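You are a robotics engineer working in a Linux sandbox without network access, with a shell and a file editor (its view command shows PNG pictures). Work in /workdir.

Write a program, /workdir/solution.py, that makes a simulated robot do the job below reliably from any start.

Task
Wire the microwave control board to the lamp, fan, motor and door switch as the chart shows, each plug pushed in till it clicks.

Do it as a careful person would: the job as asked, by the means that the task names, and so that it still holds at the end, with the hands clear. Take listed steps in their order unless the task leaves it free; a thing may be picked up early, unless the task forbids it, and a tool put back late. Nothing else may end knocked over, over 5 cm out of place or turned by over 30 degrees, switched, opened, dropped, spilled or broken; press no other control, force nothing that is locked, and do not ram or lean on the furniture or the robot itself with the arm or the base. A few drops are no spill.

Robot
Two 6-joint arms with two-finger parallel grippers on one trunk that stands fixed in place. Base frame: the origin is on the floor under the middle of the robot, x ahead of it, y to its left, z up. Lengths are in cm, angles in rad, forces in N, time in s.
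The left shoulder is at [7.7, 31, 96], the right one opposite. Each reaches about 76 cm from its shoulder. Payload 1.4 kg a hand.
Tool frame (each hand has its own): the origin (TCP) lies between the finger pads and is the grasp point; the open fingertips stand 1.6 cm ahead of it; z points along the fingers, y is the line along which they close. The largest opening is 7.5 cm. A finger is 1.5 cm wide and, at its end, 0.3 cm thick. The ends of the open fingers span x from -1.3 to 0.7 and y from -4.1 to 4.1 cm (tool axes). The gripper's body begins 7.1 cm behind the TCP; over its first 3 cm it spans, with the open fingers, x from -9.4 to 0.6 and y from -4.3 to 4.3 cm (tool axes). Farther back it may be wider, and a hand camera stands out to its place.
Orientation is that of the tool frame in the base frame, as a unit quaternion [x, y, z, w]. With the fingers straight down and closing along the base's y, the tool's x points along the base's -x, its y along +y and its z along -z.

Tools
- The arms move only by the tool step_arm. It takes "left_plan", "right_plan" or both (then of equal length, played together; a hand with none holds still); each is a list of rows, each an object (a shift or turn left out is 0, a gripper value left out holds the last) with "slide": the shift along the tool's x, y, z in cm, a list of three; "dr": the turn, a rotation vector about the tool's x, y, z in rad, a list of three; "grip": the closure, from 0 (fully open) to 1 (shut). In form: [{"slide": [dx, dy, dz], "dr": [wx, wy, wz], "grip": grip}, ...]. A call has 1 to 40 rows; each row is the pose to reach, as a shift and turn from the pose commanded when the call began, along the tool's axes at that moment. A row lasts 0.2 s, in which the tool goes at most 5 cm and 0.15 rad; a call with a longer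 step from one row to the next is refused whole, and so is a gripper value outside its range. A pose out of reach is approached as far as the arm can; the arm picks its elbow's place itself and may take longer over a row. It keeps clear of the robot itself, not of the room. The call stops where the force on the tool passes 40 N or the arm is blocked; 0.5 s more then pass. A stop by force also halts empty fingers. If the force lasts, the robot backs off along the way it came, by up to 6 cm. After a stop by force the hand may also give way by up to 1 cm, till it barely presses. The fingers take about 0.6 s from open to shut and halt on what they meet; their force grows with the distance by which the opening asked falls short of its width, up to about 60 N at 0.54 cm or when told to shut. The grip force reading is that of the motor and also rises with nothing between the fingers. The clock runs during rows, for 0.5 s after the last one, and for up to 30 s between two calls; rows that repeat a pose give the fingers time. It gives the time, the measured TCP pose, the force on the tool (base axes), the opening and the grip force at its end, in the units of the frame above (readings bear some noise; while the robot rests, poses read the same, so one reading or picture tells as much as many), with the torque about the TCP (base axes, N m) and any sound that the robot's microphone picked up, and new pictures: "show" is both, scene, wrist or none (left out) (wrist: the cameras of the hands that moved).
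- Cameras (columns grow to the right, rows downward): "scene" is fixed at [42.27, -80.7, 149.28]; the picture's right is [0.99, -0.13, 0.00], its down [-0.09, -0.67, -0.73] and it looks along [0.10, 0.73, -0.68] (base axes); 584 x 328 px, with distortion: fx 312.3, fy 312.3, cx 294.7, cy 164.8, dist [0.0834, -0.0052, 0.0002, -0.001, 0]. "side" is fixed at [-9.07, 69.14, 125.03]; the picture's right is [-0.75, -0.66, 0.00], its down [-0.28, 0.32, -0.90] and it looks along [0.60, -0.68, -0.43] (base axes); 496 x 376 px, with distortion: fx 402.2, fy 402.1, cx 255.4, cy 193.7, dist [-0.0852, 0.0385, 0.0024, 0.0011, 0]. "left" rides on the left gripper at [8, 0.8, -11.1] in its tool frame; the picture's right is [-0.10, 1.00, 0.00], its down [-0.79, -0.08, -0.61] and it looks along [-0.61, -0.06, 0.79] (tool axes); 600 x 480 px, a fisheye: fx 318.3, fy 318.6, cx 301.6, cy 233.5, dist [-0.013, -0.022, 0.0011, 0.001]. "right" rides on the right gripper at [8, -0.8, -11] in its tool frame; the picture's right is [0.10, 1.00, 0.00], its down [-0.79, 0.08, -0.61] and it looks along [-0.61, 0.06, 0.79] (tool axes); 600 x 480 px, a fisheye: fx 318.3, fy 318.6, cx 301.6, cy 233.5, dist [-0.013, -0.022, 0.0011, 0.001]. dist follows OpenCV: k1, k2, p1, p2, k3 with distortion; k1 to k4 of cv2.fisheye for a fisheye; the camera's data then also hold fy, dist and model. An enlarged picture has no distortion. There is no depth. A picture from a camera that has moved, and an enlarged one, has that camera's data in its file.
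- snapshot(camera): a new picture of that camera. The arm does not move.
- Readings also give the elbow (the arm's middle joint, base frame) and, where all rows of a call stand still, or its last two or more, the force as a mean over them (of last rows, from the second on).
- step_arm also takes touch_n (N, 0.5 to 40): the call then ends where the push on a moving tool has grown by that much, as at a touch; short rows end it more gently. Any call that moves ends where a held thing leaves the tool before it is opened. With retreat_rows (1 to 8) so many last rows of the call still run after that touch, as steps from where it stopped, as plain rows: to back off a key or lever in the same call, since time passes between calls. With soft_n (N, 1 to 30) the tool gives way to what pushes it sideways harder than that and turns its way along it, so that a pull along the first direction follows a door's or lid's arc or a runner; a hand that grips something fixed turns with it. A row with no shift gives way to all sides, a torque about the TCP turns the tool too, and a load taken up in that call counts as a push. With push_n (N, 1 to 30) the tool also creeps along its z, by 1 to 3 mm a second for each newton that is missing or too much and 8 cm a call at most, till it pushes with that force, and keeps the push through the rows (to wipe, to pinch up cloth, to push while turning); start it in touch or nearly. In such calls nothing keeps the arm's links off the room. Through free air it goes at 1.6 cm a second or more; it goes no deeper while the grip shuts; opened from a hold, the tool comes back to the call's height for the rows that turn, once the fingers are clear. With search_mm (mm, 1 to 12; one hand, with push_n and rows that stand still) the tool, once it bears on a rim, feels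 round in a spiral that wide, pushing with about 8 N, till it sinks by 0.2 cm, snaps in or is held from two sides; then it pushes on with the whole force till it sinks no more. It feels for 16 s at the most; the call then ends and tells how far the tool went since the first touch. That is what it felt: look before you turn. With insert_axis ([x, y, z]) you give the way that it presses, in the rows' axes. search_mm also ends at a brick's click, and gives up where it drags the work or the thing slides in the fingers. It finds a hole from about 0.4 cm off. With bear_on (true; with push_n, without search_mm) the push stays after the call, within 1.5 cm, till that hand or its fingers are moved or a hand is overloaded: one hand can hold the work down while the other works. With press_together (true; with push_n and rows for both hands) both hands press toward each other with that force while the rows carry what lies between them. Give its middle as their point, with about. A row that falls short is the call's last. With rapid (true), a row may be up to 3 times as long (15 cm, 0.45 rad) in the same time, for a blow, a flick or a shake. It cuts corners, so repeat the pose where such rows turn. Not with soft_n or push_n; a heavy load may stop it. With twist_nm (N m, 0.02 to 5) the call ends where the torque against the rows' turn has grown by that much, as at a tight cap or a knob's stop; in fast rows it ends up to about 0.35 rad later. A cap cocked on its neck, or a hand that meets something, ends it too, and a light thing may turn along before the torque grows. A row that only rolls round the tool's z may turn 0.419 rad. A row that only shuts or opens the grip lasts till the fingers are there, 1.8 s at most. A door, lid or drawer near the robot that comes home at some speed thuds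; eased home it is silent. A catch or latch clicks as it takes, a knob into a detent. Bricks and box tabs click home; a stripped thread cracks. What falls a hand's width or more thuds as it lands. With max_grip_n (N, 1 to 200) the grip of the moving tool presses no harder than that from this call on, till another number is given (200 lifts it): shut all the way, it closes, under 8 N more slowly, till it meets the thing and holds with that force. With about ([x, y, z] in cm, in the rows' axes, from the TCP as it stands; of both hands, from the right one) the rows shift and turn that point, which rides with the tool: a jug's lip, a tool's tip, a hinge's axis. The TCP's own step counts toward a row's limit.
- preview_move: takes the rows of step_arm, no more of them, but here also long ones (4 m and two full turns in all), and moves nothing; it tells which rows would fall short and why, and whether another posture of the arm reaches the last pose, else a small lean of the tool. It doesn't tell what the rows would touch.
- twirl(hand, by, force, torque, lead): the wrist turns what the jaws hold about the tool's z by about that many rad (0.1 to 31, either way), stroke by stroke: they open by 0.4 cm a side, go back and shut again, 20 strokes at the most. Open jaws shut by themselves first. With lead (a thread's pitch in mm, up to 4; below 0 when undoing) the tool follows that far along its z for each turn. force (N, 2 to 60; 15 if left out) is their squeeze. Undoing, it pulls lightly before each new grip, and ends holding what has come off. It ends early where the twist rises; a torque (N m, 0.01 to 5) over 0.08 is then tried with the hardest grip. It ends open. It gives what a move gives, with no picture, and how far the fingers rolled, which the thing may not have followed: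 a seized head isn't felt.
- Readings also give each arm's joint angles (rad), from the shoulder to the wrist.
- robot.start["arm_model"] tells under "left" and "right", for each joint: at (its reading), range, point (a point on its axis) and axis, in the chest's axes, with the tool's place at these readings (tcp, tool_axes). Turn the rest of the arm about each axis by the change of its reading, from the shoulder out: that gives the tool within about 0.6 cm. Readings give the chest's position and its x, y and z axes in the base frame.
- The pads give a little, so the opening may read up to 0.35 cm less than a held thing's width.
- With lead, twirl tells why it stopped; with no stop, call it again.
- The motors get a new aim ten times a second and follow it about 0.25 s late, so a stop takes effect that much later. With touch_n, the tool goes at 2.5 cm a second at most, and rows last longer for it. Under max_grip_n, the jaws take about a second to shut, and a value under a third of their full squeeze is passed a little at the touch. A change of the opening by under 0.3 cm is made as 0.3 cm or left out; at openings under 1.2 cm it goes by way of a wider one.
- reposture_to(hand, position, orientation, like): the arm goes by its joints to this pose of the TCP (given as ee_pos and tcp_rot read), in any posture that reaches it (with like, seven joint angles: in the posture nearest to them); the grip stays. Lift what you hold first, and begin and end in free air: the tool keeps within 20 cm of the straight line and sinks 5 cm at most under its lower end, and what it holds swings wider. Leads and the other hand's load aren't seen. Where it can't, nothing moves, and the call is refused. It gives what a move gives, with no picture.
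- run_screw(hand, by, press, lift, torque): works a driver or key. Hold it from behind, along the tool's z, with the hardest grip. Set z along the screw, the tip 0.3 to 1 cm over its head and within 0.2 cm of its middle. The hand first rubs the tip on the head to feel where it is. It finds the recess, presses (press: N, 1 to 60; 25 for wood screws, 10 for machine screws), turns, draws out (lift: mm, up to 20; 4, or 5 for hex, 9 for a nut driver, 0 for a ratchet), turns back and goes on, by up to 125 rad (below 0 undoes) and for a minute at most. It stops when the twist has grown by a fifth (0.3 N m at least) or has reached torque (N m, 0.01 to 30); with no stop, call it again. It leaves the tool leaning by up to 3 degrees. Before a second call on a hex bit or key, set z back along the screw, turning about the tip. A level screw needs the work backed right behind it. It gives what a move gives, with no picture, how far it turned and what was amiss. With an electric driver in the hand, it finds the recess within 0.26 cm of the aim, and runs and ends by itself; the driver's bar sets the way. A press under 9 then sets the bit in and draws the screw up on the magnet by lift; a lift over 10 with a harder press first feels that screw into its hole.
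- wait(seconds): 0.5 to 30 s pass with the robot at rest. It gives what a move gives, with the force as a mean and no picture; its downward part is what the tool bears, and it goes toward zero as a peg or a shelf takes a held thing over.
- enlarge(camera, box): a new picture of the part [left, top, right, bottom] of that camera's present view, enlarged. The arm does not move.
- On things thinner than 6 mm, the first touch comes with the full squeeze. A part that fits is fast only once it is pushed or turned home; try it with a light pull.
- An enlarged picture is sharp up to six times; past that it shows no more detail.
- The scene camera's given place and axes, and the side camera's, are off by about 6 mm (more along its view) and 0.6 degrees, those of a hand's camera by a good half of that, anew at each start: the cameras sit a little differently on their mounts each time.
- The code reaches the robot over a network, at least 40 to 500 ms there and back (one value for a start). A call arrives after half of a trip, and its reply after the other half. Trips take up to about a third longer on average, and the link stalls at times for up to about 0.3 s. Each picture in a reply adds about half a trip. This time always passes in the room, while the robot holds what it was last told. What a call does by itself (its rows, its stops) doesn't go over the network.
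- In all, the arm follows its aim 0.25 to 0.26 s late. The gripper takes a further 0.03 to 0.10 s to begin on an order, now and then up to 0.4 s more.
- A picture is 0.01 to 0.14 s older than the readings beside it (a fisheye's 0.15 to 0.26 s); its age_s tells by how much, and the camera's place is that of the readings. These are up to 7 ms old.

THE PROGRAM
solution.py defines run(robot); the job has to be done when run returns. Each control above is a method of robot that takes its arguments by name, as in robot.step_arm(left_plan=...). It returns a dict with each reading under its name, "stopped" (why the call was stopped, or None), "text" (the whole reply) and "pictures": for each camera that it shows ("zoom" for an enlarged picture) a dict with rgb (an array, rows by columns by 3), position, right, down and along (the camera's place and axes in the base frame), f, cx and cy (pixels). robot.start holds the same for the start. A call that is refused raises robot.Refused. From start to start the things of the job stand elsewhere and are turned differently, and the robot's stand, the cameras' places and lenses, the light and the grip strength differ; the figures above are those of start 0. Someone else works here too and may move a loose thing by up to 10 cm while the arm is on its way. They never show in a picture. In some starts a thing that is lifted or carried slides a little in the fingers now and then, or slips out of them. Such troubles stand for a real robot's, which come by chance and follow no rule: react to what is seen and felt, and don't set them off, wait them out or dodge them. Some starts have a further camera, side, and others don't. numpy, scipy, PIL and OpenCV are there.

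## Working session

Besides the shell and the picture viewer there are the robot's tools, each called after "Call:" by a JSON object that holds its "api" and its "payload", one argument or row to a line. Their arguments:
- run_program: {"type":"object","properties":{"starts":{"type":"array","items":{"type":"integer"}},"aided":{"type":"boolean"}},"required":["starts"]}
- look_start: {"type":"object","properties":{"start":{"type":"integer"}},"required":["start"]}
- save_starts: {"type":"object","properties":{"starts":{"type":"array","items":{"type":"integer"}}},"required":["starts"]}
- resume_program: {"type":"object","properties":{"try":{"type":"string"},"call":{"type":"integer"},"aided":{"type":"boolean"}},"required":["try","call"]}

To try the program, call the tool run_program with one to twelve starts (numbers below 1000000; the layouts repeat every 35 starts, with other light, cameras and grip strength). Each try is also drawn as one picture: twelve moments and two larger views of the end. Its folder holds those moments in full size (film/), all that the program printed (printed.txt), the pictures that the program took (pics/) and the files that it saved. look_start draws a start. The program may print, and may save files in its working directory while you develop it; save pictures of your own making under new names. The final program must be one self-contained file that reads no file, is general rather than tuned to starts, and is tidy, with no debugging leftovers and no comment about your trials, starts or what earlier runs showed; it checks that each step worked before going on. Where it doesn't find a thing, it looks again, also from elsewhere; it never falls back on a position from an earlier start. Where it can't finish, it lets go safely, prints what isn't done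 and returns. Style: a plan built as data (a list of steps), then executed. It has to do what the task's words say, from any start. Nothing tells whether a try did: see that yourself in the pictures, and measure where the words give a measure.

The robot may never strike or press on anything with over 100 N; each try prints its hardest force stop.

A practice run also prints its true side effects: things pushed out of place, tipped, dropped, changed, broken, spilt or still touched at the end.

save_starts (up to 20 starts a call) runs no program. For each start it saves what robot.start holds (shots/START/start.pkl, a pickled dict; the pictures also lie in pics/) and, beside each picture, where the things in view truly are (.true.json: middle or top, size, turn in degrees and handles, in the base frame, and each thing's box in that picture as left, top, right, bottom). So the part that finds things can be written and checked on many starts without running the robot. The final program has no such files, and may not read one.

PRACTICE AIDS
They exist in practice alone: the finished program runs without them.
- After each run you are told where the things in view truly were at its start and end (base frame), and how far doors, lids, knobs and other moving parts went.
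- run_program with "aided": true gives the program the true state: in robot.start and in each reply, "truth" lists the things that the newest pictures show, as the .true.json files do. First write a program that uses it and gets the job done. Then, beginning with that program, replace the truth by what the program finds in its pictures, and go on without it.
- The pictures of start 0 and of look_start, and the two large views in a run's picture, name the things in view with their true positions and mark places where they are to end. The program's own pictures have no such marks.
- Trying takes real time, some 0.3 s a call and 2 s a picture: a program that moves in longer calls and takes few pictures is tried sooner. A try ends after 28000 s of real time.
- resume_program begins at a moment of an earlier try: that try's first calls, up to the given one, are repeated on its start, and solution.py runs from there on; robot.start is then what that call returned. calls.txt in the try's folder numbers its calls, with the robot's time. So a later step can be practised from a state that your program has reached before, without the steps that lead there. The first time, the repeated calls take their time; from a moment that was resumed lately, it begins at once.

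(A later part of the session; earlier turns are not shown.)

Call:
{"api": "run_program", "payload": {
  "starts": [143,153,154,163,164,165,167,146,150,156,166,159]
}}

```text
start 143: the program ran to its end; ended at 583 s after 466 calls; force stops 0; side effects: none; picture: runs/036_start143/film.png
truly, at the start (base frame, cm): yellow harness lead middle [49.2, 40.0, 74.2]; yellow harness plug middle [59.7, 37.3, 74.6], turned -117.0 degrees; yellow harness plug middle [57.5, 33.1, 74.6], turned -117.0 degrees; blue harness lead middle [55.0, 35.5, 74.4]; blue harness plug middle [65.2, 36.9, 74.6], turned -93.0 degrees; blue harness plug middle [65.0, 32.1, 74.6], turned -93.0 degrees; red harness lead middle [33.5, -26.2, 74.2]; red harness plug middle [43.9, -23.6, 74.6], turned -89.0 degrees; red harness plug middle [44.0, -28.4, 74.6], turned -89.0 degrees; green harness lead middle [44.5, -27.3, 74.3]; green harness plug middle [55.5, -28.7, 74.6], turned -122.0 degrees; green harness plug middle [52.9, -32.8, 74.6], turned -122.0 degrees
truly, at the end (base frame, cm): yellow harness lead middle [37.1, 14.7, 76.4]; yellow harness plug middle [45.1, 5.6, 77.6], turned -90.0 degrees; yellow harness plug middle [45.0, 24.1, 77.6], turned -89.0 degrees; blue harness lead middle [36.3, 11.0, 77.2]; blue harness plug middle [45.1, 1.8, 77.6], turned -90.0 degrees; blue harness plug middle [45.0, 16.6, 77.6], turned -89.0 degrees; red harness lead middle [37.3, -0.1, 76.2]; red harness plug middle [45.2, -9.3, 77.6], turned -91.0 degrees; red harness plug middle [45.1, 9.3, 77.6], turned -88.0 degrees; green harness lead middle [36.9, -9.2, 76.0]; green harness plug middle [45.3, -16.9, 77.6], turned -90.0 degrees; green harness plug middle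 [45.2, -2.0, 77.6], turned -89.0 degrees
in 8 calls 466 troubles 0

start 153: the program ran to its end; ended at 749 s after 563 calls; force stops 0; side effects: none; picture: runs/036_start153/film.png
truly, at the start (base frame, cm): yellow harness lead middle [65.2, 38.2, 74.2]; yellow harness plug middle [75.9, 37.3, 74.6], turned -107.0 degrees; yellow harness plug middle [74.5, 32.7, 74.6], turned -107.0 degrees; blue harness lead middle [52.9, 47.3, 74.2]; blue harness plug middle [62.6, 52.1, 74.6], turned -77.0 degrees; blue harness plug middle [63.7, 47.4, 74.6], turned -77.0 degrees; red harness lead middle [59.4, -23.7, 74.2]; red harness plug middle [69.1, -28.3, 74.6], turned -129.0 degrees; red harness plug middle [66.1, -32.1, 74.6], turned -129.0 degrees; green harness lead middle [50.8, -18.7, 74.3]; green harness plug middle [62.0, -19.3, 74.6], turned -106.0 degrees; green harness plug middle [59.8, -23.6, 74.7], turned -100.0 degrees; test rig middle [52.2, 7.5, 77.7], turned -96.0 degrees
truly, at the end (base frame, cm): yellow harness lead middle [38.7, 20.4, 76.3]; yellow harness plug middle [45.5, 10.2, 77.6], turned -97.0 degrees; yellow harness plug middle [47.7, 28.7, 77.6], turned -97.0 degrees; blue harness lead middle [37.4, 15.1, 76.0]; blue harness plug middle [45.0, 6.4, 77.6], turned -97.0 degrees; blue harness plug middle [46.8, 21.2, 77.6], turned -96.0 degrees; red harness lead middle [35.9, 4.5, 76.1]; red harness plug middle [43.7, -4.6, 77.6], turned -97.0 degrees; red harness plug middle [45.9, 14.0, 77.6], turned -96.0 degrees; green harness lead middle [35.7, -2.9, 75.9]; green harness plug middle [42.8, -12.0, 77.6], turned -98.0 degrees; green harness plug middle [44.6, 2.6, 77.6], turned -96.0 degrees
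in 8 calls 563 troubles 0

start 154: the program ran to its end; ended at 706 s after 547 calls; force stops 0; side effects: none; picture: runs/036_start154/film.png
truly, at the start (base frame, cm): yellow harness lead middle [59.5, 20.9, 74.2]; yellow harness plug middle [68.6, 26.7, 74.6], turned -70.0 degrees; yellow harness plug middle [70.2, 22.2, 74.6], turned -70.0 degrees; blue harness lead middle [35.7, 45.9, 74.2]; blue harness plug middle [45.4, 41.4, 74.6], turned -128.0 degrees; blue harness plug middle [42.5, 37.6, 74.6], turned -128.0 degrees; red harness lead middle [41.2, -31.6, 74.4]; red harness plug middle [51.5, -28.6, 74.6], turned -87.0 degrees; red harness plug middle [51.8, -33.4, 74.6], turned -86.0 degrees; green harness lead middle [47.2, -27.8, 74.2]; green harness plug middle [57.5, -24.5, 74.6], turned -85.0 degrees; green harness plug middle [57.8, -29.3, 74.6], turned -85.0 degrees; test rig middle [54.8, 2.1, 77.7], turned -83.0 degrees
truly, at the end (base frame, cm): yellow harness lead middle [38.6, 11.7, 76.5]; yellow harness plug middle [47.8, 3.3, 77.6], turned -83.0 degrees; yellow harness plug middle [45.6, 21.8, 77.6], turned -83.0 degrees; blue harness lead middle [38.9, 5.7, 76.2]; blue harness plug middle [48.3, -0.4, 77.6], turned -84.0 degrees; blue harness plug middle [46.5, 14.3, 77.6], turned -82.0 degrees; red harness lead middle [40.5, -3.3, 76.4]; red harness plug middle [49.6, -11.5, 77.6], turned -84.0 degrees; red harness plug middle [47.4, 7.1, 77.6], turned -82.0 degrees; green harness lead middle [41.4, -12.4, 75.9]; green harness plug middle [50.5, -18.9, 77.6], turned -84.0 degrees; green harness plug middle [48.7, -4.2, 77.6], turned -83.0 degrees
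in 8 calls 547 troubles 2

start 163: the program ran to its end; ended at 883 s after 521 calls; force stops 0; side effects: none; picture: runs/036_start163/film.png
truly, at the start (base frame, cm): yellow harness lead middle [55.4, 17.5, 76.9]; yellow harness plug middle [64.7, 20.4, 74.6], turned -95.0 degrees; yellow harness plug middle [64.3, 15.6, 74.6], turned -95.0 degrees; blue harness lead middle [56.5, 30.0, 74.2]; blue harness plug middle [65.5, 35.9, 74.6], turned -69.0 degrees; blue harness plug middle [67.1, 31.4, 74.6], turned -69.0 degrees; red harness lead middle [56.6, -44.3, 74.2]; red harness plug middle [67.3, -42.8, 74.6], turned -95.0 degrees; red harness plug middle [66.8, -47.6, 74.6], turned -95.0 degrees; green harness lead middle [51.3, -37.1, 74.2]; green harness plug middle [59.7, -30.3, 74.6], turned -64.0 degrees; green harness plug middle [61.8, -34.6, 74.6], turned -64.0 degrees
truly, at the end (base frame, cm): yellow harness lead middle [43.4, 8.4, 76.9]; yellow harness plug middle [48.4, 17.3, 77.6], turned -91.0 degrees; yellow harness plug middle [47.8, -1.3, 77.6], turned 90.0 degrees; blue harness lead middle [39.6, 2.6, 75.9]; blue harness plug middle [47.7, -5.0, 77.6], turned -93.0 degrees; blue harness plug middle [48.2, 9.8, 77.6], turned -90.0 degrees; red harness lead middle [39.5, -6.4, 76.4]; red harness plug middle [47.3, -16.1, 77.6], turned -94.0 degrees; red harness plug middle [48.0, 2.5, 77.6], turned -92.0 degrees; green harness lead middle [38.9, -15.9, 75.8]; green harness plug middle [47.1, -23.6, 77.6], turned -93.0 degrees; green harness plug middle [47.6, -8.9, 77.6], turned -91.0 degrees
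in 8 calls 521 troubles 0

start 164: the program ran to its end; ended at 933 s after 662 calls; force stops 0; side effects: none; picture: runs/036_start164/film.png
truly, at the start (base frame, cm): yellow harness lead middle [39.9, 34.2, 74.3]; yellow harness plug middle [50.5, 34.5, 74.7], turned -103.0 degrees; yellow harness plug middle [50.1, 30.7, 74.6], turned -97.0 degrees; blue harness lead middle [47.5, 40.9, 74.4]; blue harness plug middle [55.1, 48.7, 74.6], turned -57.0 degrees; blue harness plug middle [57.4, 44.5, 74.6], turned -58.0 degrees; red harness lead middle [37.7, -32.3, 74.2]; red harness plug middle [48.3, -33.4, 74.6], turned -109.0 degrees; red harness plug middle [46.8, -38.0, 74.6], turned -109.0 degrees; green harness lead middle [43.7, -30.0, 74.4]; green harness plug middle [53.3, -26.7, 74.6], turned -73.0 degrees; green harness plug middle [54.7, -31.3, 74.6], turned -73.0 degrees; test rig middle [50.3, 2.4, 77.6], turned -90.0 degrees
truly, at the end (base frame, cm): yellow harness lead middle [39.8, 17.5, 77.3]; yellow harness plug middle [43.9, 4.3, 77.6], turned -92.0 degrees; yellow harness plug middle [43.9, 22.9, 77.6], turned -89.0 degrees; blue harness lead middle [37.1, 8.5, 77.0]; blue harness plug middle [43.9, 15.4, 77.6], turned -90.0 degrees; blue harness plug middle [43.9, 0.5, 77.6], turned 90.0 degrees; red harness lead middle [35.9, -1.4, 76.3]; red harness plug middle [43.8, -10.6, 77.6], turned -92.0 degrees; red harness plug middle [43.9, 8.1, 77.6], turned -89.0 degrees; green harness lead middle [35.3, -11.0, 76.2]; green harness plug middle [43.8, -18.1, 77.6], turned -91.0 degrees; green harness plug middle [43.8, -3.3, 77.6], turned -88.0 degrees
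in 8 calls 662 troubles 2

start 165: the program ran to its end; ended at 752 s after 511 calls; force stops 0; side effects: none; picture: runs/036_start165/film.png
truly, at the start (base frame, cm): yellow harness lead middle [40.5, 29.2, 74.2]; yellow harness plug middle [49.6, 34.9, 74.6], turned -70.0 degrees; yellow harness plug middle [51.2, 30.4, 74.6], turned -71.0 degrees; blue harness lead middle [58.6, 25.0, 74.2]; blue harness plug middle [66.8, 31.8, 74.6], turned -63.0 degrees; blue harness plug middle [69.0, 27.5, 74.6], turned -63.0 degrees; red harness lead middle [59.3, -32.3, 74.2]; red harness plug middle [69.2, -27.2, 74.6], turned -89.0 degrees; red harness plug middle [69.3, -32.0, 74.6], turned -89.0 degrees; green harness lead middle [43.6, -30.2, 74.2]; green harness plug middle [53.6, -26.2, 74.6], turned -81.0 degrees; green harness plug middle [54.3, -31.0, 74.6], turned -82.0 degrees; test rig middle [53.7, 3.0, 77.7], turned -82.0 degrees
truly, at the end (base frame, cm): yellow harness lead middle [37.5, 11.7, 76.4]; yellow harness plug middle [46.7, 4.0, 77.6], turned -82.0 degrees; yellow harness plug middle [43.9, 22.3, 77.6], turned -81.0 degrees; blue harness lead middle [36.8, 7.5, 76.5]; blue harness plug middle [47.2, 0.2, 77.6], turned -83.0 degrees; blue harness plug middle [45.0, 14.9, 77.6], turned -81.0 degrees; red harness lead middle [39.6, -2.6, 76.3]; red harness plug middle [48.9, -10.8, 77.6], turned -83.0 degrees; red harness plug middle [46.1, 7.7, 77.6], turned -80.0 degrees; green harness lead middle [40.6, -12.2, 75.8]; green harness plug middle [50.0, -18.2, 77.6], turned -82.0 degrees; green harness plug middle [47.8, -3.6, 77.6], turned -80.0 degrees
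in 8 calls 511 troubles 0

start 167: the program ran to its end; ended at 810 s after 551 calls; force stops 1, the hardest at 40 N; side effects: none; picture: runs/036_start167/film.png
truly, at the start (base frame, cm): yellow harness lead middle [47.8, 19.4, 74.2]; yellow harness plug middle [56.6, 25.5, 74.6], turned -68.0 degrees; yellow harness plug middle [58.4, 21.1, 74.6], turned -68.0 degrees; blue harness lead middle [55.1, 30.1, 74.2]; blue harness plug middle [63.3, 37.0, 74.6], turned -63.0 degrees; blue harness plug middle [65.5, 32.8, 74.6], turned -63.0 degrees; red harness lead middle [52.6, -43.2, 74.5]; red harness plug middle [63.4, -45.0, 74.6], turned -118.0 degrees; red harness plug middle [61.1, -49.2, 74.6], turned -118.0 degrees; green harness lead middle [47.3, -41.6, 74.2]; green harness plug middle [56.4, -35.8, 74.6], turned -70.0 degrees; green harness plug middle [58.0, -40.3, 74.6], turned -70.0 degrees
truly, at the end (base frame, cm): yellow harness lead middle [37.5, 0.9, 76.5]; yellow harness plug middle [46.9, -6.8, 77.6], turned -81.0 degrees; yellow harness plug middle [43.8, 11.5, 77.6], turned -75.0 degrees; blue harness lead middle [40.2, -4.4, 76.8]; blue harness plug middle [45.1, 4.2, 77.6], turned -81.0 degrees; blue harness plug middle [47.5, -10.5, 77.6], turned 99.0 degrees; red harness lead middle [39.7, -13.6, 77.0]; red harness plug middle [49.3, -21.5, 77.6], turned -81.0 degrees; red harness plug middle [46.3, -3.0, 77.6], turned -81.0 degrees; green harness lead middle [41.0, -23.0, 75.9]; green harness plug middle [50.5, -28.8, 77.6], turned -81.0 degrees; green harness plug middle [48.1, -14.3, 77.6], turned -80.0 degrees
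in 8 calls 551 troubles 1

start 146: the program ran to its end; ended at 958 s after 654 calls; force stops 0; side effects: none; picture: runs/036_start146/film.png
truly, at the start (base frame, cm): yellow harness lead middle [59.8, 33.2, 74.2]; yellow harness plug middle [70.5, 31.9, 74.6], turned -110.0 degrees; yellow harness plug middle [68.8, 27.4, 74.6], turned -110.0 degrees; blue harness lead middle [65.7, 35.2, 74.5]; blue harness plug middle [75.4, 38.8, 74.6], turned -75.0 degrees; blue harness plug middle [76.6, 34.2, 74.6], turned -76.0 degrees; red harness lead middle [47.8, -38.5, 74.2]; red harness plug middle [57.7, -42.6, 74.6], turned -126.0 degrees; red harness plug middle [54.9, -46.5, 74.6], turned -126.0 degrees; green harness lead middle [52.3, -31.9, 74.2]; green harness plug middle [62.9, -29.8, 74.6], turned -91.0 degrees; green harness plug middle [62.7, -34.6, 74.6], turned -91.0 degrees
truly, at the end (base frame, cm): yellow harness lead middle [37.7, 7.3, 76.2]; yellow harness plug middle [46.5, -1.3, 77.6], turned -86.0 degrees; yellow harness plug middle [44.9, 17.1, 77.6], turned -84.0 degrees; blue harness lead middle [37.9, 0.8, 76.3]; blue harness plug middle [46.9, -5.1, 77.6], turned -86.0 degrees; blue harness plug middle [45.5, 9.7, 77.6], turned -83.0 degrees; red harness lead middle [39.0, -7.7, 76.5]; red harness plug middle [47.9, -16.2, 77.6], turned -85.0 degrees; red harness plug middle [46.2, 2.4, 77.6], turned -85.0 degrees; green harness lead middle [40.2, -17.5, 76.6]; green harness plug middle [47.2, -8.9, 77.6], turned -85.0 degrees; green harness plug middle [48.5, -23.7, 77.6], turned 95.0 degrees
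in 8 calls 654 troubles 6

start 150: the program ran to its end; ended at 647 s after 434 calls; force stops 1, the hardest at 40 N; side effects: none; picture: runs/036_start150/film.png
truly, at the start (base frame, cm): yellow harness lead middle [50.7, 32.4, 74.2]; yellow harness plug middle [61.3, 33.5, 74.6], turned -97.0 degrees; yellow harness plug middle [60.8, 28.8, 74.6], turned -97.0 degrees; blue harness lead middle [39.1, 40.2, 74.2]; blue harness plug middle [47.9, 46.4, 74.6], turned -68.0 degrees; blue harness plug middle [49.7, 41.9, 74.6], turned -68.0 degrees; red harness lead middle [55.9, -32.0, 74.3]; red harness plug middle [67.1, -31.7, 74.6], turned -113.0 degrees; red harness plug middle [65.2, -36.1, 74.6], turned -113.0 degrees; green harness lead middle [50.0, -29.3, 74.2]; green harness plug middle [60.8, -29.1, 74.6], turned -102.0 degrees; green harness plug middle [59.8, -33.8, 74.6], turned -102.0 degrees
truly, at the end (base frame, cm): yellow harness lead middle [38.1, 12.4, 76.4]; yellow harness plug middle [46.2, 3.9, 77.6], turned -88.0 degrees; yellow harness plug middle [45.2, 22.4, 77.6], turned -86.0 degrees; blue harness lead middle [36.8, 7.9, 76.5]; blue harness plug middle [46.4, 0.1, 77.6], turned -87.0 degrees; blue harness plug middle [45.6, 14.9, 77.6], turned -87.0 degrees; red harness lead middle [38.8, -2.0, 76.1]; red harness plug middle [46.9, -11.0, 77.6], turned -89.0 degrees; red harness plug middle [46.0, 7.6, 77.6], turned -86.0 degrees; green harness lead middle [38.5, -11.7, 75.8]; green harness plug middle [47.3, -18.5, 77.6], turned -88.0 degrees; green harness plug middle [46.5, -3.8, 77.6], turned -86.0 degrees
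in 8 calls 434 troubles 0

start 156: the program ran to its end; ended at 769 s after 526 calls; force stops 0; side effects: none; picture: runs/036_start156/film.png
truly, at the start (base frame, cm): yellow harness lead middle [52.3, 24.6, 74.2]; yellow harness plug middle [63.0, 23.1, 74.6], turned -111.0 degrees; yellow harness plug middle [61.2, 18.6, 74.6], turned -111.0 degrees; blue harness lead middle [52.0, 34.6, 74.2]; blue harness plug middle [62.7, 35.7, 74.6], turned -97.0 degrees; blue harness plug middle [62.1, 31.0, 74.6], turned -97.0 degrees; red harness lead middle [42.6, -42.8, 74.2]; red harness plug middle [52.9, -46.0, 74.6], turned -120.0 degrees; red harness plug middle [50.5, -50.1, 74.6], turned -120.0 degrees; green harness lead middle [47.8, -44.3, 75.0]; green harness plug middle [56.9, -39.1, 74.6], turned -73.0 degrees; green harness plug middle [58.3, -43.6, 74.6], turned -73.0 degrees; test rig middle [53.1, -8.7, 77.6], turned -77.0 degrees
truly, at the end (base frame, cm): yellow harness lead middle [36.0, -1.0, 76.4]; yellow harness plug middle [46.3, -8.4, 77.6], turned -78.0 degrees; yellow harness plug middle [42.0, 9.7, 77.6], turned -75.0 degrees; blue harness lead middle [36.9, -6.5, 76.2]; blue harness plug middle [47.2, -12.1, 77.6], turned -77.0 degrees; blue harness plug middle [43.7, 2.4, 77.6], turned -75.0 degrees; red harness lead middle [39.3, -16.3, 76.5]; red harness plug middle [49.8, -22.8, 77.6], turned -77.0 degrees; red harness plug middle [45.4, -4.7, 77.6], turned -76.0 degrees; green harness lead middle [42.0, -23.4, 76.9]; green harness plug middle [51.6, -30.1, 77.6], turned -77.0 degrees; green harness plug middle [48.1, -15.8, 77.6], turned -76.0 degrees
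in 8 calls 526 troubles 0

start 166: the program ran to its end; ended at 653 s after 490 calls; force stops 0; side effects: none; picture: runs/036_start166/film.png
truly, at the start (base frame, cm): yellow harness lead middle [53.9, 33.6, 74.2]; yellow harness plug middle [63.7, 38.1, 74.6], turned -79.0 degrees; yellow harness plug middle [64.7, 33.4, 74.6], turned -79.0 degrees; blue harness lead middle [51.8, 47.6, 74.2]; blue harness plug middle [61.1, 52.9, 74.6], turned -74.0 degrees; blue harness plug middle [62.5, 48.3, 74.6], turned -74.0 degrees; red harness lead middle [45.5, -28.4, 74.2]; red harness plug middle [56.2, -28.1, 74.6], turned -101.0 degrees; red harness plug middle [55.3, -32.8, 74.6], turned -101.0 degrees; green harness lead middle [53.1, -26.4, 74.5]; green harness plug middle [61.1, -22.8, 74.6], turned -51.0 degrees; green harness plug middle [64.1, -26.5, 74.6], turned -51.0 degrees
truly, at the end (base frame, cm): yellow harness lead middle [40.1, 14.9, 76.4]; yellow harness plug middle [48.8, 7.1, 77.6], turned -83.0 degrees; yellow harness plug middle [46.2, 25.5, 77.6], turned -81.0 degrees; blue harness lead middle [39.3, 10.3, 76.4]; blue harness plug middle [49.3, 3.3, 77.6], turned -82.0 degrees; blue harness plug middle [47.3, 18.1, 77.6], turned -82.0 degrees; red harness lead middle [41.9, 0.4, 76.1]; red harness plug middle [50.9, -7.7, 77.6], turned -83.0 degrees; red harness plug middle [48.3, 10.8, 77.6], turned -80.0 degrees; green harness lead middle [42.9, -7.6, 76.1]; green harness plug middle [49.9, -0.5, 77.6], turned 98.0 degrees; green harness plug middle [51.9, -15.1, 77.6], turned -83.0 degrees
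in 8 calls 490 troubles 0

start 159: the program ran to its end; ended at 556 s after 449 calls; force stops 0; side effects: none; picture: runs/036_start159/film.png
truly, at the start (base frame, cm): yellow harness lead middle [41.1, 34.7, 74.2]; yellow harness plug middle [51.6, 32.4, 74.6], turned -115.0 degrees; yellow harness plug middle [49.5, 28.0, 74.6], turned -116.0 degrees; blue harness lead middle [61.5, 32.0, 74.2]; blue harness plug middle [71.7, 35.5, 74.6], turned -84.0 degrees; blue harness plug middle [72.2, 30.7, 74.6], turned -84.0 degrees; red harness lead middle [41.6, -31.4, 74.2]; red harness plug middle [52.3, -32.8, 74.6], turned -110.0 degrees; red harness plug middle [50.6, -37.3, 74.6], turned -111.0 degrees; green harness lead middle [50.0, -28.1, 74.2]; green harness plug middle [59.9, -26.2, 74.6], turned -81.0 degrees; green harness plug middle [60.7, -30.9, 74.6], turned -81.0 degrees
truly, at the end (base frame, cm): yellow harness lead middle [42.9, 14.7, 76.4]; yellow harness plug middle [48.4, 4.1, 77.6], turned -103.0 degrees; yellow harness plug middle [52.5, 22.3, 77.6], turned -102.0 degrees; blue harness lead middle [40.5, 10.7, 76.5]; blue harness plug middle [47.6, 0.4, 77.6], turned -103.0 degrees; blue harness plug middle [50.9, 14.9, 77.6], turned -103.0 degrees; red harness lead middle [39.3, 0.4, 76.4]; red harness plug middle [45.2, -10.4, 77.6], turned -104.0 degrees; red harness plug middle [49.3, 7.8, 77.6], turned -102.0 degrees; green harness lead middle [36.5, -8.8, 76.3]; green harness plug middle [43.5, -17.7, 77.6], turned -103.0 degrees; green harness plug middle [46.8, -3.3, 77.6], turned -102.0 degrees
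in 8 calls 449 troubles 0
```

```bash
cd /workdir && mkdir -p old/v6 && cp src/*.py old/v6/ && ls && wc -l src/*.py && cat build.sh && cat lg.sh
```

```text
armx.py
ba0.py
ba1.py
ba2.py
build.sh
cal1.py
cross.py
dbg.py
dev.py
dev2.py
e1.py
e2.py
e26.py
e3.py
e30.py
e31.py
e32.py
e33.py
e34.py
e35.py
e4.py
e5.py
e6.py
e7.py
e8.py
e9.py
ecommon.py
ed.py
edit1.py
edit10.py
edit10b.py
edit11.py
edit2.py
edit3.py
edit4.py
edit5.py
edit6.py
edit7.py
edit8.py
edit9.py
exp.py
exp_over.py
fits.pkl
ins.sh
kin.py
lay.py
lg.sh
m.png
m1.png
m2.png
maps.py
mont.py
names.py
off.py
offb.py
old
ov.py
pics
pin.py
pv.py
rch.py
reach.py
rigs.pkl
rigs.py
rigs2.py
runs
shots
solution.py
src
st1.py
start0
t1.py
t10.py
t11.py
t12.py
t13.py
t14.py
t15.py
t16.py
t17.py
t18.py
t2.py
t3.py
t4.py
t5.py
t6.py
t7.py
t8.py
t9.py
tip_006_start13_left.png
tip_006_start13_right.png
tip_006_start1_left.png
tip_006_start1_right.png
vis.py
x1.py
x2.py
x_common.py
  464 src/a_vision.py
  264 src/b_hand.py
  916 src/c_job.py
   38 src/d_plan.py
 1682 total
#!/bin/bash
# build.sh            -> a b c d + dbg.py
# build.sh final      -> without debug lines
# build.sh FILE       -> a b c d + dbg.py + FILE (defines experiment(robot))
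cd /workdir
if [ "$1" = final ]; then cat src/[a-d]_*.py | grep -v '#D$' > solution.py
else cat src/[a-d]_*.py dbg.py $1 > solution.py; fi
python3 -c "import ast;ast.parse(open('/workdir/solution.py').read())" && wc -l solution.py
#!/bin/bash
# lg.sh RUN : short log (one line per connect with events)
for d in /workdir/runs/$1*; do echo "## $(basename $d): pecks $(grep -c ' peck' $d/log.txt) pulses $(grep -c ' pulse' $d/log.txt) snaps $(grep ' pulse.*snap' $d/log.txt | awk '{printf $3" "}')"
grep '====\|!!\|\*\*\| take \| hoist \| drag \| swing \| clear \|END\|no rig\|Error\|  lay\|empty' $d/log.txt | sed -E "s/'colour': //;s/'socket': //;s/, 'side'.*//;s/connect \{//;s/ +/ /g;s/\[ /[/g;s/ \]/]/g;s/\. / /g;s/\.\]/]/g;s/'//g; s/(take [a-zN]+ [a-zA-Z]+) \[([-0-9]+)[.0-9]* ([-0-9]+)[.0-9]* ([-0-9]+)[.0-9]*\] \[([-0-9]+)[.0-9]* ([-0-9]+)[.0-9]*\]/\1(\2,\3,\4;\5,\6)/;s/take //;s/ plug:/:/;s/END.*\} /END /" | cut -c1-110 | awk '/====/{if(l!~/====[^|]*$/ && l!~/====[^|]*\| *[0-9]+ insert[^|]*$/)print l; l=$0; next}{l=l" |"$0}END{print l}' | sed 's/==== //'; done
```

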